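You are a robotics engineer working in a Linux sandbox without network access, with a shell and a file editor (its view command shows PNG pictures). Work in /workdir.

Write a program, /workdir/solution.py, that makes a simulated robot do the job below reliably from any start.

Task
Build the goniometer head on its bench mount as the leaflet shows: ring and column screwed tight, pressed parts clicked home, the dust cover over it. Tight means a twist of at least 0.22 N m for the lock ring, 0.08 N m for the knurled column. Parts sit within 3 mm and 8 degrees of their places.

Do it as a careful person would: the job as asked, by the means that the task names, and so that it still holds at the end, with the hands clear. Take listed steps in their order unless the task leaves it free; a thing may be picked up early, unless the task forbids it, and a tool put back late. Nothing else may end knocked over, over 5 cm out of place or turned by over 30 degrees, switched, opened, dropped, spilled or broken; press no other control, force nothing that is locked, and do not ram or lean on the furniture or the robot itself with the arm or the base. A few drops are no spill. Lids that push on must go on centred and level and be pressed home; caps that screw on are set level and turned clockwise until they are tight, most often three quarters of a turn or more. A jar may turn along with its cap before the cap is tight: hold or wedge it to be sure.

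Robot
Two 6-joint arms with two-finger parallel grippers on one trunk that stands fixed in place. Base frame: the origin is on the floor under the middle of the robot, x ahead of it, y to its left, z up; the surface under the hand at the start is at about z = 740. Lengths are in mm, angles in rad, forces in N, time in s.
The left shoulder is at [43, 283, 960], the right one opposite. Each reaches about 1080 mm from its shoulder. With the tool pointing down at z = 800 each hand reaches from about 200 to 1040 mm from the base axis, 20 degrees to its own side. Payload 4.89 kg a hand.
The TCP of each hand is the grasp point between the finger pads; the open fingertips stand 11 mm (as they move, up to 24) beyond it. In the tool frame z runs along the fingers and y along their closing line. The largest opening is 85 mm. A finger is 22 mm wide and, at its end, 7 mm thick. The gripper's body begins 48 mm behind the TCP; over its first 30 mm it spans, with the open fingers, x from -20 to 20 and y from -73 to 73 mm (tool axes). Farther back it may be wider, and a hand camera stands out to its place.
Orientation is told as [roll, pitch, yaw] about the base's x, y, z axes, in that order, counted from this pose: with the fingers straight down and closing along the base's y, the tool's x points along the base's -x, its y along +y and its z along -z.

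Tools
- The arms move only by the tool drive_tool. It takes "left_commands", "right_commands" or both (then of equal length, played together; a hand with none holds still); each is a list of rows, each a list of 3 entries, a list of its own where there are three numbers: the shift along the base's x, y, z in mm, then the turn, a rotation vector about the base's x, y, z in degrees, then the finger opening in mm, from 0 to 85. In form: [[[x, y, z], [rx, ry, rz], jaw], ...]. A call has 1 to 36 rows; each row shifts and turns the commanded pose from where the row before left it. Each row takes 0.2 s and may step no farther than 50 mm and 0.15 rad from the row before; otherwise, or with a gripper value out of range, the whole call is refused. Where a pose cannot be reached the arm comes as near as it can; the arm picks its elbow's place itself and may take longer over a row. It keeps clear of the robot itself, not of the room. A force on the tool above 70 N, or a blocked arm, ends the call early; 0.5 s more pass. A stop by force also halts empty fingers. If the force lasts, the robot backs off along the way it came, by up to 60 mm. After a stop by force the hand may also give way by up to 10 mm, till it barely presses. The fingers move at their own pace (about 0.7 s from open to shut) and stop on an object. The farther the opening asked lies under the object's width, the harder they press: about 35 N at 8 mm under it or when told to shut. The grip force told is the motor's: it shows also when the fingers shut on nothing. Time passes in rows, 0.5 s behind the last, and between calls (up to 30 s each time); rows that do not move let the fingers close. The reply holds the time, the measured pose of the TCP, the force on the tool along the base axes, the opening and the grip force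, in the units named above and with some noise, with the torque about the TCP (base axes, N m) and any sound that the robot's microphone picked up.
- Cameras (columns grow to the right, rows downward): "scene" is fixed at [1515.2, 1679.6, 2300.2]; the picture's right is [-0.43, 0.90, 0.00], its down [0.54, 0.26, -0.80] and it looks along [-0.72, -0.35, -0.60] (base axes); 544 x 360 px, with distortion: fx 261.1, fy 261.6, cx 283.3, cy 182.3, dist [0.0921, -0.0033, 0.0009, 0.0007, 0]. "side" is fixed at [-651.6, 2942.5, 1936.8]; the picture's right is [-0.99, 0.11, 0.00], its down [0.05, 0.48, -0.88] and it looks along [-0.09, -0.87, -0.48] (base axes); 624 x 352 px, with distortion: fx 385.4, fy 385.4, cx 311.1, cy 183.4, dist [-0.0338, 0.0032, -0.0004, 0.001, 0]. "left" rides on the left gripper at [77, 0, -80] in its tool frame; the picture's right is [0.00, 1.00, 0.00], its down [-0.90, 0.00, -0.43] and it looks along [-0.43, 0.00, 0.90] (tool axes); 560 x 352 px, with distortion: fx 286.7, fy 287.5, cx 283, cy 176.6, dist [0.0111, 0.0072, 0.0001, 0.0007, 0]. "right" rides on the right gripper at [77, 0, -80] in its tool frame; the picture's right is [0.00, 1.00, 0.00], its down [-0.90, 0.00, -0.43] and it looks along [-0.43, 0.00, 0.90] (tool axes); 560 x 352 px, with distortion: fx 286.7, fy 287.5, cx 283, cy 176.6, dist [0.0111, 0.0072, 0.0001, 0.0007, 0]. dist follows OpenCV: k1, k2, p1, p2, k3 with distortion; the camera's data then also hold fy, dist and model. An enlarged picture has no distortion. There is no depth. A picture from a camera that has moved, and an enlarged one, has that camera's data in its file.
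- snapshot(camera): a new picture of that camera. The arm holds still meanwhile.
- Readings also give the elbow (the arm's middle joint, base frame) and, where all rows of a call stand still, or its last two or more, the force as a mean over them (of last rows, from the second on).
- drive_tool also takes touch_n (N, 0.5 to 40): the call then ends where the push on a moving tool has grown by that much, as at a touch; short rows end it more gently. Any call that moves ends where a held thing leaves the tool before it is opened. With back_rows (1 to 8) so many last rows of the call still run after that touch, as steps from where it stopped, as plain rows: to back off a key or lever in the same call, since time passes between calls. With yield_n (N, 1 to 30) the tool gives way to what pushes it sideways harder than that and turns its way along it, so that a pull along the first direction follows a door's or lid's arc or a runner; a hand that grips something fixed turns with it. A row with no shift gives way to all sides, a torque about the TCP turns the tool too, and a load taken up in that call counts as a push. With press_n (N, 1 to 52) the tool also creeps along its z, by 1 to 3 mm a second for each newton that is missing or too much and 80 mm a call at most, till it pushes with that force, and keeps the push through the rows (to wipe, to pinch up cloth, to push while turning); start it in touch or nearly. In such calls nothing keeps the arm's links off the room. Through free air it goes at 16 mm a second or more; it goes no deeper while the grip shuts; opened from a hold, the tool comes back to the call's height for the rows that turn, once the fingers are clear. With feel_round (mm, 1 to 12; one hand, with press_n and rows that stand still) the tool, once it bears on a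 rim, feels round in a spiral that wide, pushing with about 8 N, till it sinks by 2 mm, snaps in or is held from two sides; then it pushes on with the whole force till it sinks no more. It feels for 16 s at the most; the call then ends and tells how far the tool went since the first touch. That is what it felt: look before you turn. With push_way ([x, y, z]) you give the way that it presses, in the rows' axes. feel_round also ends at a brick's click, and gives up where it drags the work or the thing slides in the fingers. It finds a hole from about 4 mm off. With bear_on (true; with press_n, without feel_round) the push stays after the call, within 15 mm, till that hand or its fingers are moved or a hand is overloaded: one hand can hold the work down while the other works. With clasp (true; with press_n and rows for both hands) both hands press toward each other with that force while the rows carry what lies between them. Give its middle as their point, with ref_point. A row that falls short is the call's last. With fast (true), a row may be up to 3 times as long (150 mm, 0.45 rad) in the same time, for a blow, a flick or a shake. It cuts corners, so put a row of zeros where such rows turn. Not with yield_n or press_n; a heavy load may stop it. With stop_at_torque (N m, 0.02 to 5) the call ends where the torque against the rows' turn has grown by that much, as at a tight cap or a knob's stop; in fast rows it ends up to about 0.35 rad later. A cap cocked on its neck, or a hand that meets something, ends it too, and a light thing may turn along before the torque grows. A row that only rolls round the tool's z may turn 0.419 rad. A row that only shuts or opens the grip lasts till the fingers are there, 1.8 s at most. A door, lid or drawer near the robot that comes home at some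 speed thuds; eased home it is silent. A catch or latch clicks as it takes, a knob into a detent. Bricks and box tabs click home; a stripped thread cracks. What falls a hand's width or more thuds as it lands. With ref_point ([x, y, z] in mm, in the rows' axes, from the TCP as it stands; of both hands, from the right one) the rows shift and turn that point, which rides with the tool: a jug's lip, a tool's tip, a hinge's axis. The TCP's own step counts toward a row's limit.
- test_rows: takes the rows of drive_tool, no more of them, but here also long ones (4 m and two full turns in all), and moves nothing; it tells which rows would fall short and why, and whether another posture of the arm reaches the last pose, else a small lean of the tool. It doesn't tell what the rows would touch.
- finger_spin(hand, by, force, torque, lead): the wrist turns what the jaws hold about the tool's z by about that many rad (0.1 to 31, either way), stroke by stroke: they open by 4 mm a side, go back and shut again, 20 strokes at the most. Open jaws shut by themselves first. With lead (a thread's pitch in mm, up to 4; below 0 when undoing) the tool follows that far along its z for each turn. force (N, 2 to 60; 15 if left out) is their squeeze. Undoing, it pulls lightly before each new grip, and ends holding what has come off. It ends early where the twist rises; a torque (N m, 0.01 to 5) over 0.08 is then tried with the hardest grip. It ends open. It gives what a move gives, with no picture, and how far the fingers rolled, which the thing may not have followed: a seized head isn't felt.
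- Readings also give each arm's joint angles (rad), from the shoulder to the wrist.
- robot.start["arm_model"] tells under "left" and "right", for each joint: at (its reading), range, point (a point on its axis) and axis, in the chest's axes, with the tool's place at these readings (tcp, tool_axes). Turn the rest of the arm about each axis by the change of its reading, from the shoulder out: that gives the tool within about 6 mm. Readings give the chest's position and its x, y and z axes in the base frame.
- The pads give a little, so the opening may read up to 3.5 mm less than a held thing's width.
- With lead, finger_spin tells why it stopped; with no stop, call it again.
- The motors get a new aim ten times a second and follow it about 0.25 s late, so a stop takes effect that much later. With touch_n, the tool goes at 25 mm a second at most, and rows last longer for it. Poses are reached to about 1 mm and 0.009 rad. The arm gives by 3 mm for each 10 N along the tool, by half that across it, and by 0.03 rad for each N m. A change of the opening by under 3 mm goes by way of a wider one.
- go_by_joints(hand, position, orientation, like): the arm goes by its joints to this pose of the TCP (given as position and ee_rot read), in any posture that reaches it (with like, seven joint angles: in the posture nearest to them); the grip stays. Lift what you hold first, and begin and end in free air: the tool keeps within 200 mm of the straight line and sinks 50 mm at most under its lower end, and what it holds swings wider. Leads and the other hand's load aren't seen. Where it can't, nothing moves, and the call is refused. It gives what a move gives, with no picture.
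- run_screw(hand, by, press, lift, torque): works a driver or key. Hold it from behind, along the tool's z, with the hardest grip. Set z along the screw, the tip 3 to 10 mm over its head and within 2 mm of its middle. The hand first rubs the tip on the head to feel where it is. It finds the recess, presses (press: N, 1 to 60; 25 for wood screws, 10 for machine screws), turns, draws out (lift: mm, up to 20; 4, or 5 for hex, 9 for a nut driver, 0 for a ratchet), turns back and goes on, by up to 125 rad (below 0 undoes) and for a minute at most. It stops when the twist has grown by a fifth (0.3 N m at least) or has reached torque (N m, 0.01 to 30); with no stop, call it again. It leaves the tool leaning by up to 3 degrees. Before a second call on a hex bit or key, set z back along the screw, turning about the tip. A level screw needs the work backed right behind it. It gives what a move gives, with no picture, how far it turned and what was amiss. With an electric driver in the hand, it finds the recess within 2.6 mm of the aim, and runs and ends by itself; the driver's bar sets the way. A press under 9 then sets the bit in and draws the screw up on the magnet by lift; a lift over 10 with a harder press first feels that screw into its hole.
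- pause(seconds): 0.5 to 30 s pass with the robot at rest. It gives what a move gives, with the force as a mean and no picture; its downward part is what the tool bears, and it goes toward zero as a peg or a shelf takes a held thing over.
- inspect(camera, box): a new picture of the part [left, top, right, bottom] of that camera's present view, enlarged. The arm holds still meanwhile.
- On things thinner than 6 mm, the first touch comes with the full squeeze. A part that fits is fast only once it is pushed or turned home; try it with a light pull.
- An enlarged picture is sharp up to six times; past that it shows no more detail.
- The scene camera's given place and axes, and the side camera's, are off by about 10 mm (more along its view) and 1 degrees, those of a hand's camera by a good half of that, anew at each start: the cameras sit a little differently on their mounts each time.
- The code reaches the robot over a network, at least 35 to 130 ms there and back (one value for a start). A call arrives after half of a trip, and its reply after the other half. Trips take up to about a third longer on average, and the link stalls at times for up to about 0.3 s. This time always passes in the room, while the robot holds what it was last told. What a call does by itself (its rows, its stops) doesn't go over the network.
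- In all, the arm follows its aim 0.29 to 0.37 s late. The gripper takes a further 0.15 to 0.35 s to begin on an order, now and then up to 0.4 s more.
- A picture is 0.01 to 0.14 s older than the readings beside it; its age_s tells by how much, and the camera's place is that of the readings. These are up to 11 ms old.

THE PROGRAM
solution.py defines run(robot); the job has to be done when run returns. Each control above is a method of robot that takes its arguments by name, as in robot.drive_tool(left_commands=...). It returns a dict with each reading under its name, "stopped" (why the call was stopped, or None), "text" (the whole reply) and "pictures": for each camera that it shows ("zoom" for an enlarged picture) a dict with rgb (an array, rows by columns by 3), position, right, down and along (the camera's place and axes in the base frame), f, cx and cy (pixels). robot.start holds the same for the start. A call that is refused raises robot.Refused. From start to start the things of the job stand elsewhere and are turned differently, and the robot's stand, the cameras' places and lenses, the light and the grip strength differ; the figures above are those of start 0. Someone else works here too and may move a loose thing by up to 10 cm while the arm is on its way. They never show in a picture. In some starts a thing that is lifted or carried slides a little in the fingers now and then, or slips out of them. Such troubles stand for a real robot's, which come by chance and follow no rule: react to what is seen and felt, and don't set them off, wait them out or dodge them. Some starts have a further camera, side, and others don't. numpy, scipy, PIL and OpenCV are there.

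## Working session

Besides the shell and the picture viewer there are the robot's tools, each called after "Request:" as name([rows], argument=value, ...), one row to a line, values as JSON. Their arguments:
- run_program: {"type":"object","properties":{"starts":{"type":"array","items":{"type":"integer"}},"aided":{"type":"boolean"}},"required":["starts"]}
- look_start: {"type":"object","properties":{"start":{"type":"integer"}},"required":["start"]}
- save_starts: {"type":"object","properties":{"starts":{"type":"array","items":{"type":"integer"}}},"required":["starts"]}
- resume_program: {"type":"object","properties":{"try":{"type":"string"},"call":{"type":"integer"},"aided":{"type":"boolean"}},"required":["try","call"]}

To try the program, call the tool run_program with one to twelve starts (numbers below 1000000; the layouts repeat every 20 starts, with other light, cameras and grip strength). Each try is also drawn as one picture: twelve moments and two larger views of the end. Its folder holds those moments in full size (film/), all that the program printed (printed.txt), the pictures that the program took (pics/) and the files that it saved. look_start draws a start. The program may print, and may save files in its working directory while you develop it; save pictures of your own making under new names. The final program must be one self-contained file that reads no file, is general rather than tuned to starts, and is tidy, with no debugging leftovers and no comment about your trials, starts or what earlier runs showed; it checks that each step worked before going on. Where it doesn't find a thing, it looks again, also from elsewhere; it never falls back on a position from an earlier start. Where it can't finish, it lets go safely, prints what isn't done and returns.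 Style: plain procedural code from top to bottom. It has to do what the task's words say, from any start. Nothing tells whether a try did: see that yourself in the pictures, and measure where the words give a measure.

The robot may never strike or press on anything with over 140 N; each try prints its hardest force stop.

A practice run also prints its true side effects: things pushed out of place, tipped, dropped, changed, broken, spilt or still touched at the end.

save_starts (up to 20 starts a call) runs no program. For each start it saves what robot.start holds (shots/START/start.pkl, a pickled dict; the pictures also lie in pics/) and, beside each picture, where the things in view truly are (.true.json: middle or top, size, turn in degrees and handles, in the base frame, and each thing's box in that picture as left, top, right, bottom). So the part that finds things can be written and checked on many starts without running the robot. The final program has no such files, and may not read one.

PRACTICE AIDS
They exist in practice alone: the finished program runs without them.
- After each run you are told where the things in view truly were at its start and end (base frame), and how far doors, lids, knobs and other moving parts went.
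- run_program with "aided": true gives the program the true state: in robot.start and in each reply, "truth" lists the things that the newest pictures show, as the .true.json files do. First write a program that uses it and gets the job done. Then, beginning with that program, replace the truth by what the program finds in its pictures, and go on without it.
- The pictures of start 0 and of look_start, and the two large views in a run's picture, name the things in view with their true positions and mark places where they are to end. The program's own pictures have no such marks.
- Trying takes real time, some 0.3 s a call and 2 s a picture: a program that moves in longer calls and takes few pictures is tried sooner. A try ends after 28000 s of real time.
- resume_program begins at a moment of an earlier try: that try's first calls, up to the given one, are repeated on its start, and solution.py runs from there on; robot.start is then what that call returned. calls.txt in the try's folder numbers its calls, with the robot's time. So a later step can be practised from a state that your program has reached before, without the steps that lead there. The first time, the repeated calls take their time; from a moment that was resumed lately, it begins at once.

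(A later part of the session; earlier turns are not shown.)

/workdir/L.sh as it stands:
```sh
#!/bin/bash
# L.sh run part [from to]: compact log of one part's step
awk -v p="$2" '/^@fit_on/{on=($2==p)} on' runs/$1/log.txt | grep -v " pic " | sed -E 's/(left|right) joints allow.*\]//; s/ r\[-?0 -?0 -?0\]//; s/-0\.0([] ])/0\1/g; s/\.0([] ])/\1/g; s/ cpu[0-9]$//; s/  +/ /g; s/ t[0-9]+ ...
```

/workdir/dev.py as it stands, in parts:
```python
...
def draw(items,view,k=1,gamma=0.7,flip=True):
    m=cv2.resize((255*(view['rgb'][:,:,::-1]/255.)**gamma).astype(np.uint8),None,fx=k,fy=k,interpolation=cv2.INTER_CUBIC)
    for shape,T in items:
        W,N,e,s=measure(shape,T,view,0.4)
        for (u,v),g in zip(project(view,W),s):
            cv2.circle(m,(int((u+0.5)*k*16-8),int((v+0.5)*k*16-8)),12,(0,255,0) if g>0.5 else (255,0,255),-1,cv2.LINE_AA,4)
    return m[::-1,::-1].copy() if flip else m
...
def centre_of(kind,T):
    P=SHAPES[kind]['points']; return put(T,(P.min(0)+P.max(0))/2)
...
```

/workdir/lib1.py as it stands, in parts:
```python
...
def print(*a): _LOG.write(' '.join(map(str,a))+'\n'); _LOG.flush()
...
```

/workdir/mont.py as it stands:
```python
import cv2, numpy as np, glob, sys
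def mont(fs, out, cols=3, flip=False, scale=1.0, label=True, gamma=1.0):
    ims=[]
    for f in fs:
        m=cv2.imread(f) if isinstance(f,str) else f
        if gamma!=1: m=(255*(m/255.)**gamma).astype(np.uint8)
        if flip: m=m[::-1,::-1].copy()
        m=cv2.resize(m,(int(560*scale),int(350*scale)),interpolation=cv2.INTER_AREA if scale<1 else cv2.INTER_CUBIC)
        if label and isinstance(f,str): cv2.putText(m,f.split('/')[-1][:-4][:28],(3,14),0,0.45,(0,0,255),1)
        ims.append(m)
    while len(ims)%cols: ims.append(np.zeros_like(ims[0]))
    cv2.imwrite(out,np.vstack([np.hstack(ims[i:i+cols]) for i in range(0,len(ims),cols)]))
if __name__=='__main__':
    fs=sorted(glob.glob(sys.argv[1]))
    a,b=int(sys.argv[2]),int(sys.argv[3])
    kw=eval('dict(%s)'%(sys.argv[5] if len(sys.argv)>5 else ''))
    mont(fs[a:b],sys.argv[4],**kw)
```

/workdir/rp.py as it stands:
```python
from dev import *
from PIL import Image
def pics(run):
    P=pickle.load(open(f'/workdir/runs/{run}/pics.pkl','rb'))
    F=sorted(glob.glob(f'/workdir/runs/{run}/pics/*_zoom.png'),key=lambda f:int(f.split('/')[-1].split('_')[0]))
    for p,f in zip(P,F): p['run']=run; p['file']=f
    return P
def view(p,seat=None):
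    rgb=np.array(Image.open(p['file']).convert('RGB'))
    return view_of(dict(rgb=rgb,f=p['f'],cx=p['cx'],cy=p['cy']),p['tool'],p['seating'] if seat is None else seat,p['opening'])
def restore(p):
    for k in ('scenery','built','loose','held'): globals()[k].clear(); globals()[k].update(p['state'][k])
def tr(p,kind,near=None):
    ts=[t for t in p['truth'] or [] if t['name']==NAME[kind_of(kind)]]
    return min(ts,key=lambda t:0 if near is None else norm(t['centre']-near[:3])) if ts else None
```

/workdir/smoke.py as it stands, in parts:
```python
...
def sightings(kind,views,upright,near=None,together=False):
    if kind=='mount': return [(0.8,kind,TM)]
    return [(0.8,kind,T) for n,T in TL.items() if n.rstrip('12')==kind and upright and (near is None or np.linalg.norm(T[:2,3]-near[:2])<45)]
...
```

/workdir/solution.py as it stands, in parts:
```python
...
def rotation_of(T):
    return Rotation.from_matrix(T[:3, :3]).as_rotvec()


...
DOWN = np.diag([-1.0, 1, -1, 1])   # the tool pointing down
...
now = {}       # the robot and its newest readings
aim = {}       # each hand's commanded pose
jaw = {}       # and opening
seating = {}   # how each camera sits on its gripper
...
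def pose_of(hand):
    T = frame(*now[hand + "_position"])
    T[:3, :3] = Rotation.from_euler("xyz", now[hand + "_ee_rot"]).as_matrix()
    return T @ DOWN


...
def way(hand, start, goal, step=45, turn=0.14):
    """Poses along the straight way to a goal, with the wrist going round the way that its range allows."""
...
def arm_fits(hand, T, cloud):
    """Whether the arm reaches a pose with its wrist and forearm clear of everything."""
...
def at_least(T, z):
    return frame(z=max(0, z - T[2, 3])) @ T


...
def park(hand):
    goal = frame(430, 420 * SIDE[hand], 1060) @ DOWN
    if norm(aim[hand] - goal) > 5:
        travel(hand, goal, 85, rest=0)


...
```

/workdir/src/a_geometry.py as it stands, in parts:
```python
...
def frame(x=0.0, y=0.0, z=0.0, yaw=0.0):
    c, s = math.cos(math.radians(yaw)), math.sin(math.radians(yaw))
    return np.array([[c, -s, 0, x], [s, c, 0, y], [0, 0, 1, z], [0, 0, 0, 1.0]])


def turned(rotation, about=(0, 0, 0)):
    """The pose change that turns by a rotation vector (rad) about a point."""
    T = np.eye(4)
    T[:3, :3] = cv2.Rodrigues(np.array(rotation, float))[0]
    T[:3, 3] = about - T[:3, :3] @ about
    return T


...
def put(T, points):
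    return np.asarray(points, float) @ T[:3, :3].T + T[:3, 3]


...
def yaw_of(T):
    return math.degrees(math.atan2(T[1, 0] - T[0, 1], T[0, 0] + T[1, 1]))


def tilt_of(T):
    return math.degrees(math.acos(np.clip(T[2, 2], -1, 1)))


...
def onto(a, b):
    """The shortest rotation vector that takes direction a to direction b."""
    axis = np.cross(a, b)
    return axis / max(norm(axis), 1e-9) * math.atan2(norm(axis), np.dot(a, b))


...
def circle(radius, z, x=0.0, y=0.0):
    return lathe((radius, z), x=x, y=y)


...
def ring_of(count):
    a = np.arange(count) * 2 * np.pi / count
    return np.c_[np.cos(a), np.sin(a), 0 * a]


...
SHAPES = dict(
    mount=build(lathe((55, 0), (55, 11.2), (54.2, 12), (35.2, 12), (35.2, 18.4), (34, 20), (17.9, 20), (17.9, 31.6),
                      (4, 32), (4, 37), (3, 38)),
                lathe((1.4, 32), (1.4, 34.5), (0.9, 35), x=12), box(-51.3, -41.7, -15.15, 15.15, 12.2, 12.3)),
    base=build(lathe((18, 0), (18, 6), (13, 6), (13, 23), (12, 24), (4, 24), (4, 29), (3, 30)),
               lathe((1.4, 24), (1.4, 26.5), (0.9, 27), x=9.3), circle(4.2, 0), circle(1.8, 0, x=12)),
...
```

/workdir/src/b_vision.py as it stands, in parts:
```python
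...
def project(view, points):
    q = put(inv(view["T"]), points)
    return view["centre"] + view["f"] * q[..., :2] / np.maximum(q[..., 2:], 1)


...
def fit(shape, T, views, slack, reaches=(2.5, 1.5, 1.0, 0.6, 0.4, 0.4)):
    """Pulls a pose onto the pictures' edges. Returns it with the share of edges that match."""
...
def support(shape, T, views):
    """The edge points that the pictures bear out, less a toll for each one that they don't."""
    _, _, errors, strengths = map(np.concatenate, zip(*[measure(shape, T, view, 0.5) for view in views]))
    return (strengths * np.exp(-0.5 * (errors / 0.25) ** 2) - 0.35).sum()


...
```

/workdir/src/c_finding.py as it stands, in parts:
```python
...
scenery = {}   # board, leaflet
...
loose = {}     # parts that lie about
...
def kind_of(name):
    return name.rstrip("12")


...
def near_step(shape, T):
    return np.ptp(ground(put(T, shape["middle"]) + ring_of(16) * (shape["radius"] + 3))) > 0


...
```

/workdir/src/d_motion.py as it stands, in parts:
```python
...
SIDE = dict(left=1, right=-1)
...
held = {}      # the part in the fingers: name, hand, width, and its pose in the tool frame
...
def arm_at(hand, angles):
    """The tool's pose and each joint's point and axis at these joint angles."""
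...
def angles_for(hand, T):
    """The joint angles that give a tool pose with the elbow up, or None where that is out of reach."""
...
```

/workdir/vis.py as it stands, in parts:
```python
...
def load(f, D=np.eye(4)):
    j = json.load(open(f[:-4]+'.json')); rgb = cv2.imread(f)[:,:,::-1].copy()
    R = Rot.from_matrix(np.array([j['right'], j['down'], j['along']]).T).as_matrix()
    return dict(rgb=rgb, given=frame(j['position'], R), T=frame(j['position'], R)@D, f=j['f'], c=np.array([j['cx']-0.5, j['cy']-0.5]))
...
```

```bash
cd /workdir && export OMP_NUM_THREADS=1 OPENBLAS_NUM_THREADS=1 && cat runs/01[4-7]*/log.txt | grep -o "heard: .*" | sort | uniq -c; grep -l "pop" runs/01[4-7]*/log.txt; cat > w13.py <<'P'
from rp import *
run,name=sys.argv[1:3]; ims=[]
P=pics(run)
for p in P:
    if p['cur']==name and len(ims)<6:
        restore(p); v=view(p); 
        T=loose.get(name) if not held else p['tool']@held['pose']
        ims.append(cv2.resize(draw([(SHAPES[kind_of(name)],T)] if T is not None else [],v),(480,300)))
        print(p['n'],p['by'],scenery['board'][:3,3],yaw_of(scenery['board']))
ims+=[ims[0]*0]*(-len(ims)%3)
cv2.imwrite('v.png',np.vstack([np.hstack(ims[i:i+3]) for i in range(0,len(ims),3)]))
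P
python3 w13.py 017_start223 cup
```

```text
      1 heard: pop
     48 heard: snap
runs/017_start223/log.txt
366 ['find', 'identify', 'view_from_above', 'look_at'] [569.84  19.89 748.  ] -0.0024538581144789738
368 ['find', 'identify', 'view_from_above', 'look_at'] [569.84  19.89 748.  ] -0.0024538581144789738
370 ['_run_code', 'fit_on', 'pick', 'look_at'] [569.84  19.89 748.  ] -0.0024538581144789738
375 ['_run_code', 'fit_on', 'pick', 'look_at'] [569.84  19.89 748.  ] -0.0024538581144789738
378 ['insert', 'hover', 'has_slid', 'look_at'] [569.84  19.89 748.  ] -0.0024538581144789738
379 ['insert', 'hover', 'measure_head', 'look_at'] [569.84  19.89 748.  ] -0.0024538581144789738
```

View /workdir/v.png

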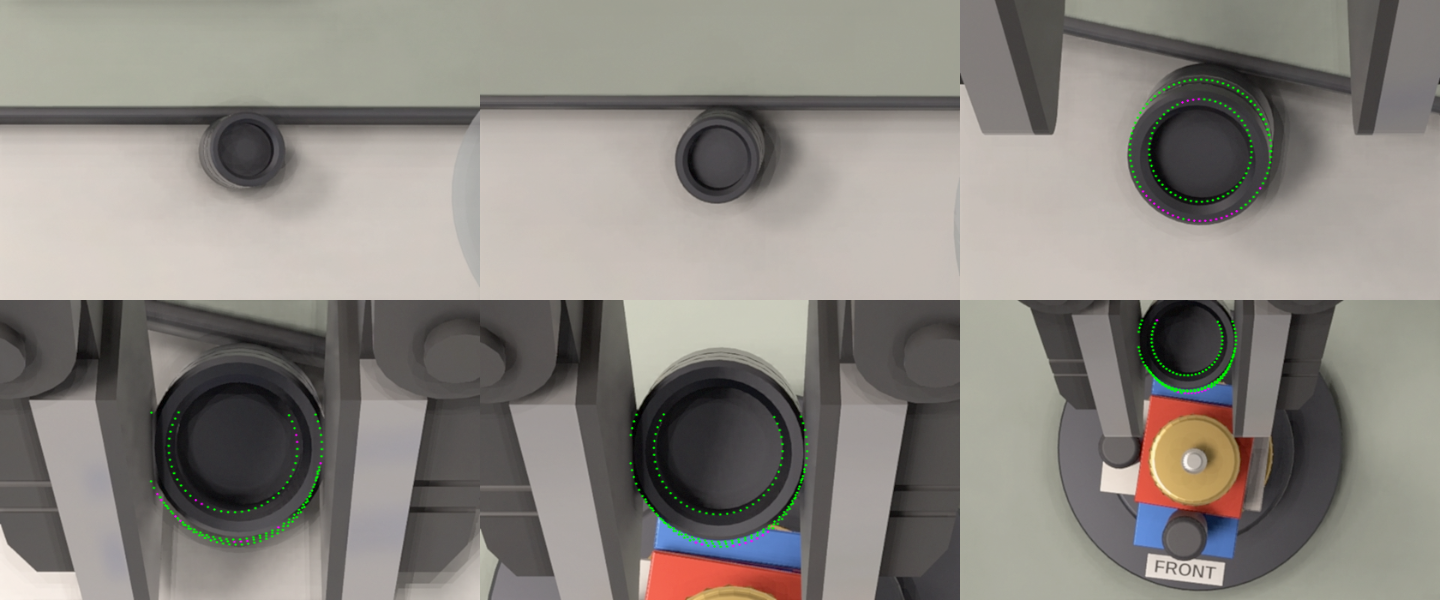

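```bash
cd /workdir && export OMP_NUM_THREADS=1 OPENBLAS_NUM_THREADS=1 && cat > w14.py <<'P'
from rp import *
flat=[]
for run in sys.argv[1:]:
    try: P=pics(run)
    except Exception: continue
    for i,p in enumerate(P[:-2]):
        if 'identify' in p['by'] and 'identify' in P[i+1]['by'] and 'pick' in P[i+2]['by']:
            restore(P[i+2]); name=p['cur']
            if name not in loose or name=='cover': continue
            T=loose[name]; kind=kind_of(name); shape=SHAPES[kind]
            t=tr(P[i+1],kind,centre_of(kind,T))
            if t is None or norm(centre_of(kind,T)-t['centre'])>8: continue
            views=[view(P[i+1]),view(p)]
            ns=near_step(shape,T); m=put(T,shape['middle'])
            starts=[T]+[frame(z=2)@turned(0.25*a,m)@T for a in ring_of(4)]*int(ns and shape['radius']<20)
            Fs=[fit(shape,s,views,(20,20,2,0.3,0.3,1))[0] for s in starts]
            F=max(Fs,key=lambda F:support(shape,F,views))
            s0,s1=support(shape,T,views),support(shape,F,views)
            d=np.degrees(norm(onto(T[:3,2],F[:3,2])))
            line='%s %s step%d truth %s rest %.1f free %.1f d%.1f sup %.0f>%.0f (%.2f) err %s %s'%(run[2:3]+run[-3:],name,ns,t['tilt'],tilt_of(T),tilt_of(F),d,s0,s1,s1/s0,(centre_of(kind,T)-t['centre']).round(1),(centre_of(kind,F)-t['centre']).round(1))
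            if t['tilt'] not in (0,90) or d>2.5 or s1>1.15*s0: print(line)
            else: flat.append((d,s1/s0))
print(len(flat),np.percentile(flat,(50,90,100),axis=0).T)
P
python3 w14.py $(cd runs; ls -d 017* 016_start20[1-9] 016_start215)
```

```text
6201 column step0 truth 0 rest 0.0 free 0.7 d0.7 sup 122>141 (1.16) err [ 0.5 -0.4  0. ] [ 0.3 -0.3  0.8]
6201 cup step0 truth 0 rest 0.0 free 2.7 d2.7 sup 189>186 (0.98) err [0.3 0.2 0. ] [ 0.5  0.3 -0.1]
6202 ring step1 truth 0 rest 0.0 free 0.4 d0.4 sup 199>248 (1.25) err [0.1 0.1 0.5] [-0.1  0.   1.2]
6202 pin1 step0 truth 0 rest 0.0 free 0.7 d0.7 sup 77>94 (1.22) err [-0.2  0.3 -0. ] [ 0.   0.4 -0.9]
6202 upper step0 truth 0 rest 0.0 free 1.6 d1.6 sup 254>332 (1.30) err [-0.4 -0.   0. ] [-0.5 -0.   0.5]
6203 ring step0 truth 0 rest 0.0 free 1.9 d1.9 sup 191>244 (1.28) err [ 0.2 -0.1  0.5] [ 0.3 -0.1 -0.4]
6203 lower step1 truth 14 rest 14.0 free 13.4 d0.6 sup 173>179 (1.03) err [-0.2  0.4 -0.2] [-0.5  0.2  0.5]
6203 pin1 step0 truth 0 rest 0.0 free 1.2 d1.2 sup 49>61 (1.25) err [-0.2  0.2 -0. ] [ 0.2  0.  -1.1]
6203 upper step1 truth 16 rest 16.0 free 21.7 d5.8 sup 277>232 (0.84) err [ 0.4 -0.4  0.2] [ 0.4 -0.6  1.3]
6203 pin2 step0 truth 0 rest 0.0 free 0.5 d0.5 sup 63>85 (1.35) err [-0.1 -0.2 -0. ] [ 0.1 -0.2 -1.5]
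6203 cup step1 truth 0 rest 0.0 free 3.7 d3.7 sup 180>171 (0.95) err [-0.  -0.1 -0. ] [-0.3 -0.   0.4]
6207 pin1 step0 truth 0 rest 0.0 free 0.7 d0.7 sup 66>97 (1.46) err [-0.1 -0.1 -0. ] [ 0.3  0.  -1.6]
6207 pin2 step0 truth 0 rest 0.0 free 1.0 d1.0 sup 65>75 (1.16) err [-0.1  0.1 -0. ] [ 0.1 -0.  -0.5]
6209 pin1 step0 truth 0 rest 0.0 free 0.7 d0.7 sup 73>88 (1.21) err [-0.  -0.2 -0. ] [ 0.2 -0.3 -1.2]
6215 ring step1 truth 12 rest 11.4 free 11.0 d0.6 sup 223>232 (1.04) err [ 0.2 -0.3  0.3] [ 0.3 -0.3 -0.8]
6215 pin1 step0 truth 0 rest 0.0 free 0.7 d0.7 sup 67>86 (1.27) err [ 0.2 -0.3 -0. ] [ 0.4 -0.4 -0.9]
6215 pin1 step0 truth 0 rest 0.0 free 1.1 d1.1 sup 65>78 (1.18) err [ 0.5  0.  -0. ] [ 0.7 -0.1 -0.6]
6215 pin1 step0 truth 0 rest 0.0 free 0.6 d0.6 sup 59>86 (1.44) err [ 0.6 -0.1 -0. ] [ 0.9 -0.3 -1.2]
6215 upper step1 truth 0 rest 0.0 free 5.3 d5.3 sup 233>212 (0.91) err [-0.3 -0.3  0. ] [-0.1 -0.2  0.4]
7223 lower step1 truth 14 rest 14.0 free 12.0 d3.9 sup 160>145 (0.91) err [ 0.1  0.3 -0.2] [-0.4 -0.3  1.1]
7223 upper step1 truth 16 rest 16.0 free 22.2 d6.2 sup 188>204 (1.09) err [ 0.1 -0.7 -0.8] [-0.1 -0.9  0.4]
7223 cup step1 truth 19 rest 0.0 free 18.3 d18.3 sup 81>157 (1.94) err [-1.3  0.2 -2. ] [-0.4  0.1  0.1]
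7223 sample step0 truth 0 rest 0.0 free 1.6 d1.6 sup 66>80 (1.23) err [ 0.1 -0.4 -0.5] [-0.1 -0.2  0.4]
7226 ring step0 truth 0 rest 0.0 free 1.4 d1.4 sup 205>256 (1.25) err [-0.1  0.   0.5] [ 0.5  0.2 -1.1]
7226 rail step1 truth 12 rest 11.3 free 12.2 d0.9 sup 341>358 (1.05) err [-0.4  0.3 -0.5] [-0.3  0.4 -1.1]
7226 rail step0 truth 5 rest 0.0 free 4.8 d4.7 sup 198>354 (1.79) err [ 0.3  0.7 -2. ] [-0.2  0.6 -0.1]
7226 lower step1 truth 0 rest 0.0 free 2.7 d2.7 sup 202>212 (1.05) err [ 0.1 -0.1  0.5] [-0.  -0.2  0.8]
7226 pin1 step1 truth 90 rest 89.8 free 90.0 d0.2 sup 103>128 (1.25) err [ 0.2 -0.6 -0.1] [ 0.4 -0.6 -0.8]
7226 upper step1 truth 13 rest 12.8 free 11.0 d4.3 sup 235>219 (0.93) err [ 0.1 -0.  -0.6] [-0.3 -0.2  0.2]
7226 cup step0 truth 0 rest 0.0 free 3.4 d3.4 sup 163>189 (1.16) err [ 0.5  0.1 -0. ] [ 1.  -0.1 -1.3]
7229 ring step0 truth 0 rest 0.0 free 1.4 d1.4 sup 192>242 (1.26) err [ 0.3 -0.2  0.5] [ 0.6 -0.3 -0.4]
7229 lower step0 truth 0 rest 0.0 free 0.9 d0.9 sup 141>184 (1.31) err [0.6 0.2 0.5] [0.3 0.  1.3]
7229 upper step1 truth 0 rest 0.0 free 0.6 d0.6 sup 185>254 (1.38) err [ 0.1 -0.1 -0. ] [ 0.3 -0.  -0.7]
7229 pin2 step0 truth 90 rest 89.8 free 84.9 d5.0 sup 85>89 (1.04) err [-0.1 -0.4 -0.1] [ 0.1 -0.3 -0.3]
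7229 cup step0 truth 0 rest 0.0 free 3.2 d3.2 sup 180>177 (0.98) err [ 0.1 -0.3  0. ] [ 0.3 -0.2 -0.1]
7234 ring step0 truth 0 rest 0.0 free 1.1 d1.1 sup 167>231 (1.39) err [ 0.1 -0.2  0.5] [ 0.4 -0.2 -0.8]
7234 rail step1 truth 21 rest 22.0 free 22.7 d0.7 sup 260>265 (1.02) err [-0.3 -0.1  0.4] [-0.2 -0.1  0.3]
7234 lower step1 truth 17 rest 17.7 free 18.1 d0.6 sup 183>202 (1.10) err [-0.1 -0.6 -0.2] [-0.2 -0.7  0.1]
7234 upper step0 truth 0 rest 0.0 free 2.9 d2.9 sup 236>253 (1.07) err [-0.1  0.   0. ] [-0.1 -0.1  0. ]
7234 column step0 truth 82 rest 90.0 free 81.1 d9.0 sup 93>208 (2.24) err [-1.  -0.5 -0.2] [-0.2 -0.2  0.3]
7234 cup step0 truth 0 rest 0.0 free 3.8 d3.8 sup 192>194 (1.01) err [-0.1 -0.2  0. ] [ 0.1 -0.4 -0.3]
7236 cup step1 truth 0 rest 0.0 free 1.1 d1.1 sup 136>190 (1.40) err [ 0.3 -0.2 -0. ] [ 0.7 -0.  -1.5]
7237 base step1 truth 15 rest 14.6 free 14.8 d0.2 sup 235>233 (0.99) err [0.6 0.3 0.1] [0.6 0.3 0.2]
7237 lower step1 truth 13 rest 13.1 free 13.7 d1.3 sup 182>244 (1.34) err [ 0.6  0.3 -0.2] [ 1.6  0.8 -2.5]
7237 lower step1 truth 13 rest 13.3 free 12.7 d0.9 sup 254>268 (1.06) err [-0.5  0.3 -0.5] [-0.5  0.3 -0.5]
7237 lower step1 truth 12 rest 12.5 free 12.6 d0.8 sup 236>253 (1.07) err [ 0.  -0.1 -0.5] [ 0.7  0.2 -1.8]
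7237 upper step0 truth 0 rest 0.0 free 3.9 d3.9 sup 254>236 (0.93) err [ 0.   0.3 -0. ] [ 0.6  0.7 -1.4]
7237 pin2 step0 truth 0 rest 0.0 free 1.0 d1.0 sup 55>71 (1.28) err [ 0.2  0.2 -0. ] [ 0.5  0.1 -0.7]
7237 cup step0 truth 0 rest 0.0 free 3.3 d3.3 sup 188>187 (0.99) err [ 0.2  0.2 -0. ] [ 0.6  0.  -0.8]
7238 ring step1 truth 14 rest 13.1 free 11.7 d2.1 sup 183>202 (1.10) err [ 0.   0.1 -0.1] [-0.3 -0.2  0.1]
7238 rail step0 truth 0 rest 0.0 free 1.2 d1.1 sup 307>363 (1.18) err [ 0.   0.1 -0. ] [ 0.1  0.1 -0.2]
7238 rail step0 truth 0 rest 0.0 free 1.3 d1.3 sup 283>362 (1.28) err [0.4 0.5 0. ] [0.3 0.5 0.5]
7238 lower step1 truth 0 rest 0.0 free 2.6 d2.6 sup 194>214 (1.10) err [-0.2 -0.4  0.5] [-0.1 -0.5  0.2]
7238 pin1 step0 truth 0 rest 0.0 free 0.6 d0.6 sup 63>84 (1.32) err [-0.   0.3 -0. ] [ 0.2  0.1 -1. ]
7238 cup step0 truth 0 rest 0.0 free 4.4 d4.4 sup 180>180 (1.00) err [-0.   0.6 -0. ] [ 0.6  0.4 -1.3]
104 [[0.9  1.95 2.35]
 [1.05 1.11 1.15]]
```

```bash
cd /workdir && export OMP_NUM_THREADS=1 OPENBLAS_NUM_THREADS=1 && cat > w15.py <<'P'
from rp import *
ims=[]
for run in sys.argv[1:]:
    P=pics(run); seat={h:[p for p in P[32:] if p['hand']==h][0]['seating'] for h in SIDE}
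    S=[p for p in P if 'photograph_table' in p['by']]
    good=[p for p in P if 'identify' in p['by']][0]
    for i in range(0,len(S),20):
        if S[i]['cur']=='cover' or S[i]['cur']=='sample': continue
        restore(good); loose.clear()
        W=[view(p,seat[p['hand']]) for p in S[i+4:i+20:5]]
        ts=[tr(p,'cover') for p in S[i:i+20] if tr(p,'cover')]; t=ts[0] if ts else None
        f=sorted(sightings('cover',W,True),key=lambda f:-f[0])
        print(run[-3:],i//20,t and t['centre'],t and t['tilt'],' '.join('%.2f(%d)'%(m,norm(centre_of('cover',T)-t['centre']) if t else -1) for m,_,T in f[:5]),flush=True)
        if t and (not f or f[0][0]<0.17) and len(ims)<8:
            for v in W[1::2]:
                m=draw([],v,flip=False); u=project(v,np.array(t['centre'])+[0,0,75]); cv2.circle(m,tuple(u.astype(int).tolist()),25,(0,0,255),1); ims.append(cv2.resize(m[::-1,::-1],(480,300)))
if ims: cv2.imwrite('v.png',np.vstack([np.hstack(ims[i:i+2]) for i in range(0,len(ims),2)]))
P
python3 w15.py $(cd runs; ls -d 017*)
```

```text
220 0 [550.0, -354.0, 824.0] 7 0.04(337) 0.02(300) 0.01(321) 0.01(406) 0.01(393)
220 1 [550.0, -354.0, 824.0] 7 0.41(0) 0.41(0) 0.40(0) 0.11(381) 0.02(378)
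220 2 [550.0, -354.0, 824.0] 7 0.10(391) 0.08(387) 0.07(385) 0.07(399) 0.06(389)
220 3 [550.0, -354.0, 824.0] 7 0.32(4) 0.32(4) 0.04(448) 0.03(446) 0.02(416)
223 0 [425.0, -225.0, 824.0] 7 0.59(1) 0.58(1) 0.01(316) 0.01(312) 0.01(316)
226 0 [732.0, -189.0, 828.0] 0 0.38(1) 0.02(170) 0.01(228) 0.01(228) 0.01(229)
226 1 [732.0, -189.0, 828.0] 0 0.39(0) 0.06(245) 0.05(4) 0.05(247) 0.04(115)
226 2 [732.0, -189.0, 828.0] 0 0.37(1) 0.27(6) 0.07(208) 0.06(170) 0.05(205)
229 0 [854.0, -281.0, 824.0] 7 0.13(10) 0.13(11) 0.01(423) 0.00(416) 0.00(422)
229 1 [854.0, -281.0, 824.0] 7 0.31(8) 0.31(8) 0.30(14) 0.01(457) 0.01(471)
229 2 [854.0, -282.0, 824.0] 7 0.14(11) 0.13(9) 0.07(188) 0.04(399) 0.03(403)
229 3 [854.0, -282.0, 824.0] 7 0.13(349) 0.10(344) 0.09(335) 0.08(336) 0.04(446)
234 0 [786.0, -343.0, 826.0] 12 0.05(140) 0.03(291) 0.02(108) 0.01(284) 0.00(338)
234 1 [786.0, -343.0, 826.0] 12 0.32(2) 0.22(29) 0.20(11) 0.04(110) 0.01(307)
234 2 [786.0, -343.0, 826.0] 12 0.05(294) 0.04(294) 0.02(422) 0.01(340) 0.01(436)
234 3 [786.0, -343.0, 826.0] 12 0.33(3) 0.28(9) 0.18(8) 0.12(104) 0.02(82)
234 4 [786.0, -343.0, 826.0] 12 0.04(140) 0.03(13) 0.03(293) 0.02(32) 0.02(284)
234 5 [786.0, -343.0, 826.0] 12 0.32(2) 0.23(29) 0.14(10) 0.05(107) 0.00(93)
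236 0 [579.0, -407.0, 820.0] 0 0.28(6) 0.28(6) 0.01(320) 0.01(259) 0.00(325)
236 1 [579.0, -407.0, 820.0] 0 0.32(4) 0.32(5) 0.10(263) 0.09(893) 0.07(261)
237 0 [789.0, -207.0, 828.0] 0 0.39(2) 0.17(12) 0.00(312) 0.00(305) 0.00(299)
237 1 [789.0, -207.0, 828.0] 0 0.38(0) 0.31(6) 0.04(358) 0.04(358) 0.02(344)
237 2 [789.0, -207.0, 828.0] 0 0.40(2) 0.17(12) 0.04(219) 0.04(217) 0.04(217)
237 3 [789.0, -207.0, 828.0] 0 0.04(349) 0.03(346) 0.03(356) 0.03(411) 0.03(411)
237 4 [789.0, -207.0, 828.0] 0 0.40(3) 0.16(12) 0.07(305) 0.07(310) 0.07(297)
238 0 [781.0, -264.0, 828.0] 0 0.37(1) 0.01(362) 0.00(347) 0.00(349) 0.00(358)
238 1 [781.0, -264.0, 828.0] 0 0.44(1) 0.43(1) 0.03(272) 0.00(273) 0.00(272)
238 2 [781.0, -264.0, 828.0] 0 0.38(5) 0.10(348) 0.08(347) 0.07(348) 0.07(350)
```

View /workdir/v.png

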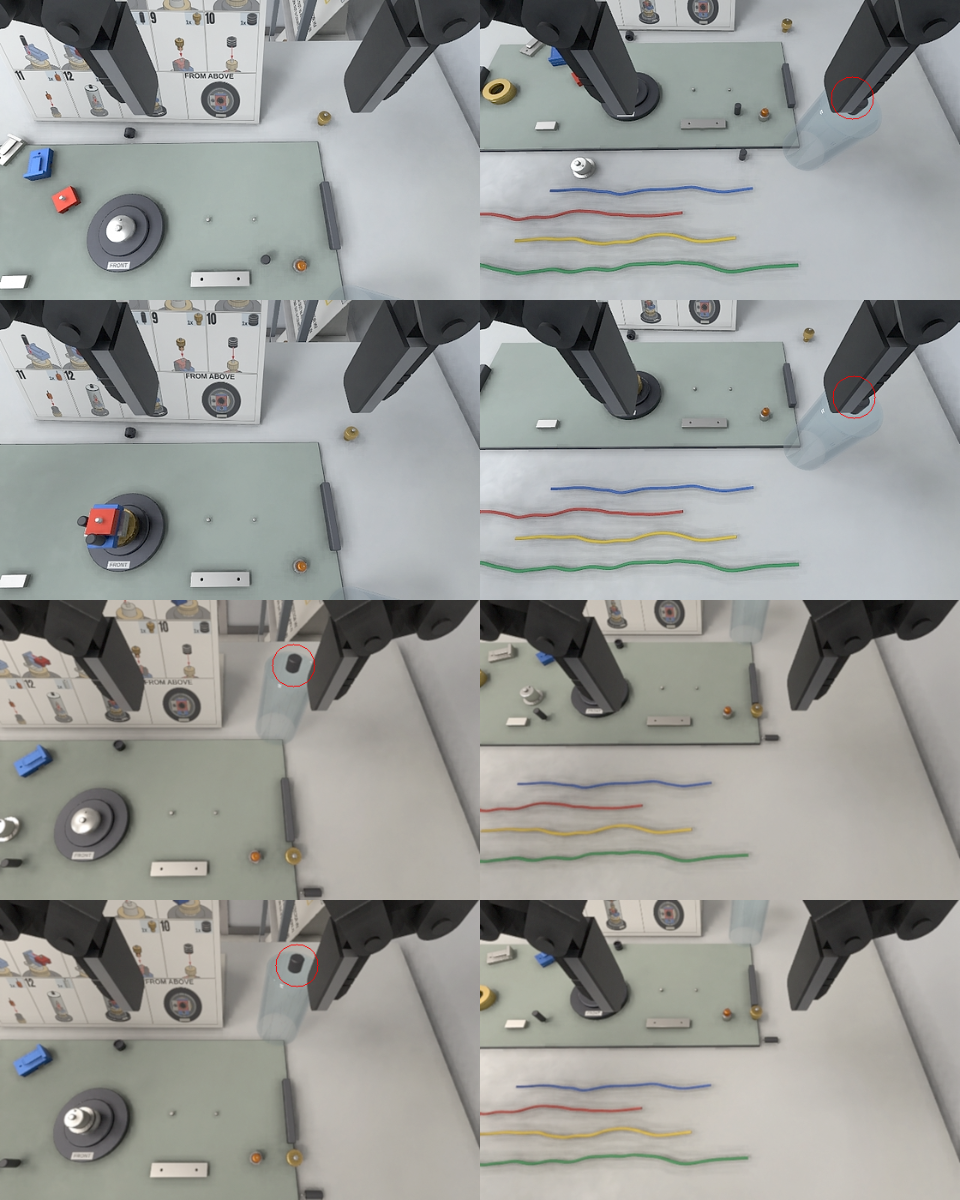

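```bash
cd /workdir && for n in ring column; do for r in runs/017*; do echo -n "$n ${r: -3}: "; awk -v p="$n" '/^@fit_on/{on=($2==p)} on' $r/log.txt | sed -n '/@screw_tight/,/=screw_tight/p' | grep -o "Mz[-0-9.]* op[0-9./]*" | tail -12 | head -10 | awk '{printf "%s ", substr($1,3); g=$2} END{print g}'; done; done; ./L.sh 017_start226 column | grep -v "^ *~" | sed -n '/@screw_tight/,/=screw_tight/p' | tail -22 | cut -c1-200;  ./L.sh 016_start209 upper | grep -v "^ *~" | sed -n '/@nudge/,/=where/p' | head -14 | cut -c1-150
```

```text
ring 220: 0.03 -0.03 0.04 -0.19 0.21 0.28 0.22 0.32 0.41 0.45 op49.5/30
ring 223: 0.03 0.02 0.07 -0.19 0.21 0.20 0.25 0.32 0.32 0.41 op49.6/26
ring 226: 0.00 -0.15 0.22 0.24 0.29 0.23 0.24 0.33 0.37 0.44 op49.3/28
ring 229: 0.10 0.28 0.34 0.37 0.24 0.18 0.14 0.23 0.41 0.47 op49.6/21
ring 234: -0.01 0.02 0.04 0.04 -0.20 0.24 0.26 0.31 0.35 0.42 op50.2/28
ring 236: -0.04 0.02 0.02 0.06 -0.19 0.11 0.17 0.33 0.34 0.40 op50.1/21
ring 237: -0.02 0.00 0.03 -0.13 0.11 0.21 0.04 0.28 0.38 0.41 op49.6/38
ring 238: 0.04 -0.03 0.01 0.01 -0.19 0.20 0.23 0.30 0.37 0.38 op49.2/35
column 220: 0.02 0.01 0.01 -0.03 -0.01 -0.02 0.01 0.14 0.14 0.19 op22.0/30
column 223: -0.02 0.00 0.04 -0.02 0.13 0.12 0.11 0.14 0.13 0.17 op21.5/26
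column 226: 0.02 0.00 0.00 0.02 0.02 0.05 -0.04 0.13 0.19 0.17 op21.9/29
column 229: 0.01 0.09 0.15 0.14 0.11 0.12 0.10 0.10 0.19 0.16 op21.6/22
column 234: -0.02 -0.02 0.01 0.04 0.03 0.02 0.09 0.16 0.11 0.16 op22.1/28
column 236: -0.01 0.02 0.01 -0.02 -0.03 0.00 0.01 0.15 0.14 0.14 op21.5/21
column 237: 0.03 0.01 0.01 -0.01 -0.02 0.01 0.01 0.15 0.16 0.14 op22.0/39
column 238: 0.01 0.04 0.01 0.02 0.12 0.11 0.11 0.14 0.12 0.19 op21.8/36
 #484 l3 d[0.6 -0.3 0.2] j31 touch_n=4 > [620.1 -30.6 874.5] F[-0.3 0.7 0.1] Mz0.00 op30.5/0 
 #485 l1 j0 > [620.7 -31.1 874.8] F[-0.2 0.5 -0.8] Mz0.05 op21.9/29 
 #486 l14 d[0 0 -0.9] r[0 0 -327] j0 stop_at_torque=0.096 > [621 -31 873.7] F[1.4 2.4 2.3] Mz0.04 op21.9/29 
 #487 l1 j31 > [620.8 -31.1 872.6] F[-0.9 -0.8 0.3] Mz-0.01 op30.9/0 
 #488 l14 r[0 0 326] j31 > [620.1 -30.2 873.4] F[-0.3 -0.3 -0.1] Mz-0.01 op30.9/0 
 #489 l3 d[0.6 -0.4 0.7] j31 touch_n=4 > [621.1 -30.4 873.3] F[-0.4 0.8 0.1] Mz0.03 op30.9/0 
 #490 l1 j0 > [621 -30.5 873.5] F[0.4 0.5 0.8] Mz0.01 op21.8/29 
 #491 l13 d[0 0 -0.8] r[0 0 -288] j0 stop_at_torque=0.096 > [621.4 -31 872.5] F[0 -0.1 2.1] Mz0.03 op21.8/29 
 #492 l14 d[0 0 -0.1] r[0 0 -38] j0 stop_at_torque=0.096 > [621.2 -31.1 872.4] F[0.2 0.3 -0.5] Mz0.02 op21.8/29 
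 #493 l1 j31 > [621.2 -31.1 872.4] F[-0.6 0 0.3] Mz0.02 op30.3/0 
 #494 l14 r[0 0 327] j31 > [621.2 -31.1 872.4] F[0.3 -0.2 -1.3] Mz0.00 op30.3/0 
 #495 l3 d[-0.4 -0.6 1] j31 touch_n=4 > [620.8 -31.8 873.4] F[0.5 0.1 0.3] Mz0.00 op30.3/0 
 #496 l3 d[0 0.6 0] j31 > [620.8 -31.8 873.4] F[0.6 -0.7 -0.5] Mz0.02 op30.3/0 
 #497 l1 j0 > [621.1 -31.1 873.5] F[0.9 0.9 0.5] Mz0.02 op21.9/29 
 #498 l36 d[0 0 -0.3] r[0 0 -103] j0 stop_at_torque=0.096 > [620.8 -30.8 873.3] F[-0.8 -1.3 -0.7] Mz0.05 op21.9/29 
 #499 l36 d[0 0 -0.3] r[0 0 -103] j0 stop_at_torque=0.096 > [620.4 -31.1 873.1] F[0.1 0.4 0.6] Mz-0.04 op21.9/29 stopped in row 10 (left hand): the torque grew by the amo
 #500 l1 r[0 0 -3] j0 > [620.4 -31 873.1] F[0.3 0.1 0] Mz0.13 op21.9/29 
 #501 l1 r[0 0 -3] j0 > [620.3 -30.9 873.1] F[0 -0.4 0.2] Mz0.19 op21.9/29 
 #502 l1 r[0 0 -3] j0 > [620.3 -30.9 873] F[-0.2 0.2 -0.7] Mz0.17 op21.9/29 
 #503 l1 j31 > [620.3 -30.9 873.1] F[0 -0.5 -0.1] Mz0.02 op30.3/0 
 #504 l5 d[-0.1 -0.1 24] j31 > [620.9 -31.2 896.3] F[-0.4 -0.2 0.2] Mz-0.02 op30.3/0 
 =screw_tight True
 @nudge_home 
 #318 l20 d[-34.1 -4.7 -17.1] r[0 0 123] j0 > [627.3 19.9 869.8] F[-0.3 -1.3 0.2] Mz-0.01 op0.0/17 
 #319 l7 d[0 0 -20] j0 touch_n=4 > [628 20.3 849.2] F[-0.9 0.2 0] Mz-0.02 op0.0/17 
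 #320 l13 d[20.5 -0.3 0] j0 touch_n=6 > [648.5 20.7 849.8] F[0.7 0 0.4] Mz-0.04 op0.0/18 
 #321 l1 d[-3 0 0] j0 > [645.7 20.3 849.8] F[0.5 -0.6 0.1] Mz-0.01 op0.0/17 
 #322 l5 d[0 0 25] j0 > [645.2 20.5 873.8] F[-0.2 0.2 0.3] Mz-0.02 op0.0/17 
 =nudge_home None
 @where_on_head 
 #323 l5 d[24.9 -11 12.1] j85 > [670.3 9.4 888] F[0.3 -0.6 0.9] Mz-0.01 op84.9/0 
 @measure_head 
 =measure_head mount [670 19.6 748] y-0.3 ERR[0 0.6 0] dyaw-0.3 tilt0/0 | pin1 [670.2 41.2 805] y-0.6 t0 ERR[0.3 0.2 0] dyaw-101.6 tilt0/0
 =where_on_head [0 -0.1 0] truth: ERR[77 -278.4 75] dyaw126.4 tilt0/0
```

```bash
cd /workdir && export OMP_NUM_THREADS=1 OPENBLAS_NUM_THREADS=1 && cat src/*.py > solution.py && cat >> solution.py <<'P'


def run(robot):
    import pickle
    now.update(robot.start, robot=robot, lenses=robot.start["pictures"], snaps=0)
    for hand in SIDE:
        aim[hand], jaw[hand], seating[hand] = pose_of(hand), 85, np.eye(4)
    rng = np.random.default_rng(int(abs(now["left_position"][0]))); out = []
    for hand in SIDE: park(hand)
    while len(out) < 330:
        hand = "left" if rng.random() < 0.5 else "right"
        az, lean = rng.uniform(0, 2 * np.pi), np.radians(rng.choice([0, 15, 30, 45, 45, 60, 60]))
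        goal = frame(rng.uniform(400, 880) if len(out) % 3 == 0 else rng.uniform(400, 600), rng.uniform(-420, 420), rng.uniform(770, 900)) @ turned([lean * np.cos(az), lean * np.sin(az), 0]) @ frame(yaw=rng.uniform(-180, 180)) @ DOWN
        if not all(arm_fits(hand, T, np.zeros((0, 4))) for T in (goal, at_least(goal, 950))): continue
        poses = [aim[hand]] + way(hand, aim[hand], at_least(goal, 950), 200, 0.3) + [goal]
        rows = [[(b[:3, 3] - a[:3, 3]).tolist(), np.degrees(rotation_of(b @ inv(a))).tolist(), 40.0] for a, b in zip(poses, poses[1:])]
        try: text = robot.test_rows(**{hand + "_commands": rows})["text"]
        except robot.Refused as e: text = "REF " + str(e)
        out.append((hand, poses, text))
    pickle.dump((out, {k: now[k] for k in ("arm_model", "chest position")}), open("rows.pkl", "wb"))
P
python3 -m py_compile solution.py
```

```text
(no output)
```

Request:
run_program(starts=[236,223], aided=true)

```text
start 236: the program ran to its end; ended at 44 s after 332 calls; force stops 0; side effects: none; picture: runs/018_start236/film.png
truly, at the start (base frame, mm): head base middle [594.0, 164.0, 763.0], turned -169.0 degrees; lower slide middle [749.0, 243.0, 757.0], turned 56.0 degrees; dust cover middle [579.0, -407.0, 820.0], turned -1.0 degrees; lock ring middle [673.0, 186.0, 756.0], turned 146.0 degrees; rail plate middle [733.0, -123.0, 755.0], turned -75.0 degrees; stop pin middle [486.0, -105.0, 746.0], turned -89.0 degrees; knurled column middle [479.0, 58.0, 755.0], turned -83.0 degrees; pin cup middle [518.0, 37.0, 755.0], turned 19.0 degrees; bench mount middle [620.0, -30.0, 767.0], turned -90.0 degrees; goniometer head board middle [640.0, -30.0, 752.0], turned -90.0 degrees; goniometer head leaflet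 middle [890.0, -86.0, 873.0], turned -89.0 degrees
truly, at the end (base frame, mm): head base middle [594.0, 164.0, 763.0], turned -169.0 degrees; lower slide middle [749.0, 243.0, 757.0], turned 56.0 degrees; orange sample pin middle [570.0, -280.0, 771.0], turned -90.0 degrees; dust cover middle [579.0, -407.0, 820.0], turned -1.0 degrees; lock ring middle [673.0, 186.0, 756.0], turned 146.0 degrees; rail plate middle [733.0, -123.0, 755.0], turned -75.0 degrees; stop pin middle [486.0, -105.0, 746.0], turned -89.0 degrees; stop pin middle [495.0, -306.0, 746.0], turned 94.0 degrees; knurled column middle [479.0, 58.0, 755.0], turned -83.0 degrees; pin cup middle [518.0, 37.0, 755.0], turned 19.0 degrees; teal t-shirt middle [379.0, 722.0, 764.0]; laundry basket middle [485.0, 725.0, 785.0], turned 0.0 degrees

start 223: the program ran to its end; ended at 40 s after 332 calls; force stops 0; side effects: none; picture: runs/018_start223/film.png
truly, at the start (base frame, mm): head base middle [715.0, -120.0, 763.0], turned 93.0 degrees; lower slide middle [453.0, 126.0, 756.0], turned -45.0 degrees; upper slide middle [448.0, -17.0, 755.0], turned 167.0 degrees; orange sample pin middle [520.0, -230.0, 771.0], turned -90.0 degrees; dust cover middle [425.0, -225.0, 824.0], turned 98.0 degrees; lock ring middle [689.0, 136.0, 756.0], turned -90.0 degrees; rail plate middle [528.0, 195.0, 755.0], turned -9.0 degrees; stop pin middle [694.0, -54.0, 763.0], turned -128.0 degrees; stop pin middle [482.0, 58.0, 763.0], turned -15.0 degrees; knurled column middle [690.0, -320.0, 755.0], turned 88.0 degrees; pin cup middle [449.0, -136.0, 750.0], turned -122.0 degrees; bench mount middle [570.0, 20.0, 767.0], turned -90.0 degrees; goniometer head board middle [590.0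, 20.0, 752.0], turned -90.0 degrees
truly, at the end (base frame, mm): head base middle [715.0, -120.0, 763.0], turned 93.0 degrees; lower slide middle [453.0, 126.0, 756.0], turned -45.0 degrees; upper slide middle [448.0, -17.0, 755.0], turned 167.0 degrees; orange sample pin middle [520.0, -230.0, 771.0], turned -90.0 degrees; dust cover middle [425.0, -225.0, 824.0], turned 98.0 degrees; lock ring middle [689.0, 136.0, 756.0], turned -90.0 degrees; rail plate middle [528.0, 195.0, 755.0], turned -9.0 degrees; stop pin middle [694.0, -54.0, 763.0], turned -128.0 degrees; stop pin middle [482.0, 58.0, 763.0], turned -15.0 degrees; knurled column middle [690.0, -320.0, 755.0], turned 88.0 degrees; pin cup middle [449.0, -136.0, 750.0], turned -122.0 degrees
```

```bash
cd /workdir && export OMP_NUM_THREADS=1 OPENBLAS_NUM_THREADS=1; cat > w16.py <<'P'
from dev import *
import re,collections
for s in (236,223):
    out,N=pickle.load(open(f'runs/018_start{s}/rows.pkl','rb')); now.update(N)
    c=collections.Counter(re.sub(r'[-\d.]+','#',t)[:110] for _,_,t in out)
    for k,v in c.most_common(8): print(v,k)
    print([t for _,_,t in out if 'body' in t][:1])
P
python3 w16.py
```

```text
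325 every row is in reach
3 left hand would fall short: row #, # (row #: the arm would meet the robot's body; short by # mm and # rad; no 
1 left hand would fall short: row # (row #: the arm would meet the other arm; short by # mm and # rad; no clear 
1 right hand would fall short: row #, # (row #: the arm would meet the robot's body; short by # mm and # rad; an
["left hand would fall short: row 10, 11 (row 10: the arm would meet the robot's body; short by 10.0 mm and 0.07 rad; no clear posture reaches the last pose from here; it does with the tool turned by [0.105, 0.07, 0.227] rad about the base axes)"]
330 every row is in reach
[]
```

```bash
cd /workdir && export OMP_NUM_THREADS=1 OPENBLAS_NUM_THREADS=1 && cat > w16.py <<'P'
from dev import *
import re,collections
for s in (236,223):
    out,N=pickle.load(open(f'runs/018_start{s}/rows.pkl','rb')); now.update(N); R=[]
    for hand,poses,t in out:
        T=poses[-2]; a=angles_for(hand,T); chain=arm_at(hand,a)[1][3:]
        balls=np.vstack([np.linspace(p,q,8) for p,q in zip(chain,chain[1:])])
        R.append((norm(balls[8:,:2],axis=1).min(),hand,T[:3,3].round(),T[:3,2].round(2),chain[1:].round().tolist(),t[20:90] if 'short' in t else ''))
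    R.sort(key=lambda r:r[0])
    for i,r in enumerate(R):
        if i<8 or r[-1]: print(i,'%.0f'%r[0],*r[1:])
P
python3 w16.py
```

```text
0 183 left [429.  -4. 950.] [ 0.8   0.34 -0.5 ] [[289.0, 64.0, 1041.0], [183.0, -7.0, 1041.0], [316.0, -52.0, 1021.0]]  short: row 10, 11 (row 10: the arm would meet the robot's body; short
1 197 right [413.   5. 950.] [ 0.66 -0.26 -0.71] [[299.0, -85.0, 1097.0], [196.0, -9.0, 1097.0], [320.0, 43.0, 1050.0]] 
2 206 left [ 408. -119.  950.] [ 0.8   0.34 -0.5 ] [[286.0, -57.0, 1063.0], [172.0, -113.0, 1063.0], [295.0, -168.0, 1021.0]]  short: row 8 (row 8: the arm would meet the other arm; short by 21.0 
3 209 left [447.  28. 950.] [ 0.87 -0.01 -0.5 ] [[287.0, 164.0, 994.0], [193.0, 78.0, 994.0], [324.0, 30.0, 1021.0]] 
4 210 left [ 453. -100.  950.] [ 0.85 -0.15 -0.5 ] [[313.0, 62.0, 993.0], [210.0, -13.0, 993.0], [332.0, -78.0, 1021.0]] 
5 214 right [422. 124. 950.] [ 0.7  -0.09 -0.71] [[311.0, 1.0, 1083.0], [203.0, 67.0, 1083.0], [322.0, 137.0, 1050.0]] 
6 224 right [424.  54. 950.] [ 0.65  0.27 -0.71] [[306.0, -153.0, 1054.0], [215.0, -65.0, 1054.0], [331.0, 15.0, 1050.0]] 
7 234 left [447. 104. 950.] [ 0.61  0.62 -0.5 ] [[327.0, 113.0, 1081.0], [233.0, 28.0, 1081.0], [360.0, 16.0, 1021.0]] 
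13 268 right [ 473. -201.  950.] [ 0.65 -0.57 -0.5 ] [[316.0, -220.0, 1038.0], [241.0, -119.0, 1038.0], [381.0, -120.0, 1021.0]] l short: row 9, 10 (row 9: the arm would meet the robot's body; short 
55 384 left [579. 239. 950.] [ 0.53  0.69 -0.5 ] [[424.0, 229.0, 1040.0], [367.0, 116.0, 1040.0], [504.0, 141.0, 1021.0]]  short: row 10, 11 (row 10: the arm would meet the robot's body; short
69 401 left [551. 328. 950.] [ 0.41  0.76 -0.5 ] [[403.0, 294.0, 1045.0], [361.0, 174.0, 1045.0], [493.0, 219.0, 1021.0]]  short: row 8, 9 (row 8: the arm would meet the robot's body; short by
0 218 left [459. -61. 950.] [ 0.81  0.3  -0.5 ] [[317.0, 14.0, 1035.0], [211.0, -55.0, 1035.0], [343.0, -103.0, 1021.0]] 
1 225 left [449. -64. 950.] [ 0.71 -0.01 -0.71] [[323.0, 84.0, 1067.0], [224.0, 4.0, 1067.0], [348.0, -63.0, 1050.0]] 
2 227 left [405. 152. 950.] [ 0.56  0.43 -0.71] [[282.0, 208.0, 1104.0], [196.0, 114.0, 1104.0], [325.0, 91.0, 1050.0]] 
3 229 right [434. -96. 950.] [ 0.65 -0.28 -0.71] [[296.0, -185.0, 1085.0], [209.0, -93.0, 1085.0], [341.0, -57.0, 1051.0]] 
4 232 right [ 452. -151.  950.] [ 0.79 -0.36 -0.5 ] [[284.0, -213.0, 1014.0], [200.0, -118.0, 1014.0], [340.0, -100.0, 1021.0]] 
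5 242 right [404. 154. 950.] [ 0.5   0.   -0.87] [[335.0, 4.0, 1129.0], [230.0, 74.0, 1129.0], [333.0, 153.0, 1073.0]] 
6 260 left [465. -30. 950.] [ 0.67 -0.24 -0.71] [[332.0, 171.0, 1053.0], [249.0, 76.0, 1053.0], [370.0, 4.0, 1050.0]] 
7 262 left [512.  63. 950.] [ 0.81  0.31 -0.5 ] [[347.0, 135.0, 1012.0], [259.0, 43.0, 1012.0], [398.0, 18.0, 1021.0]] 
```

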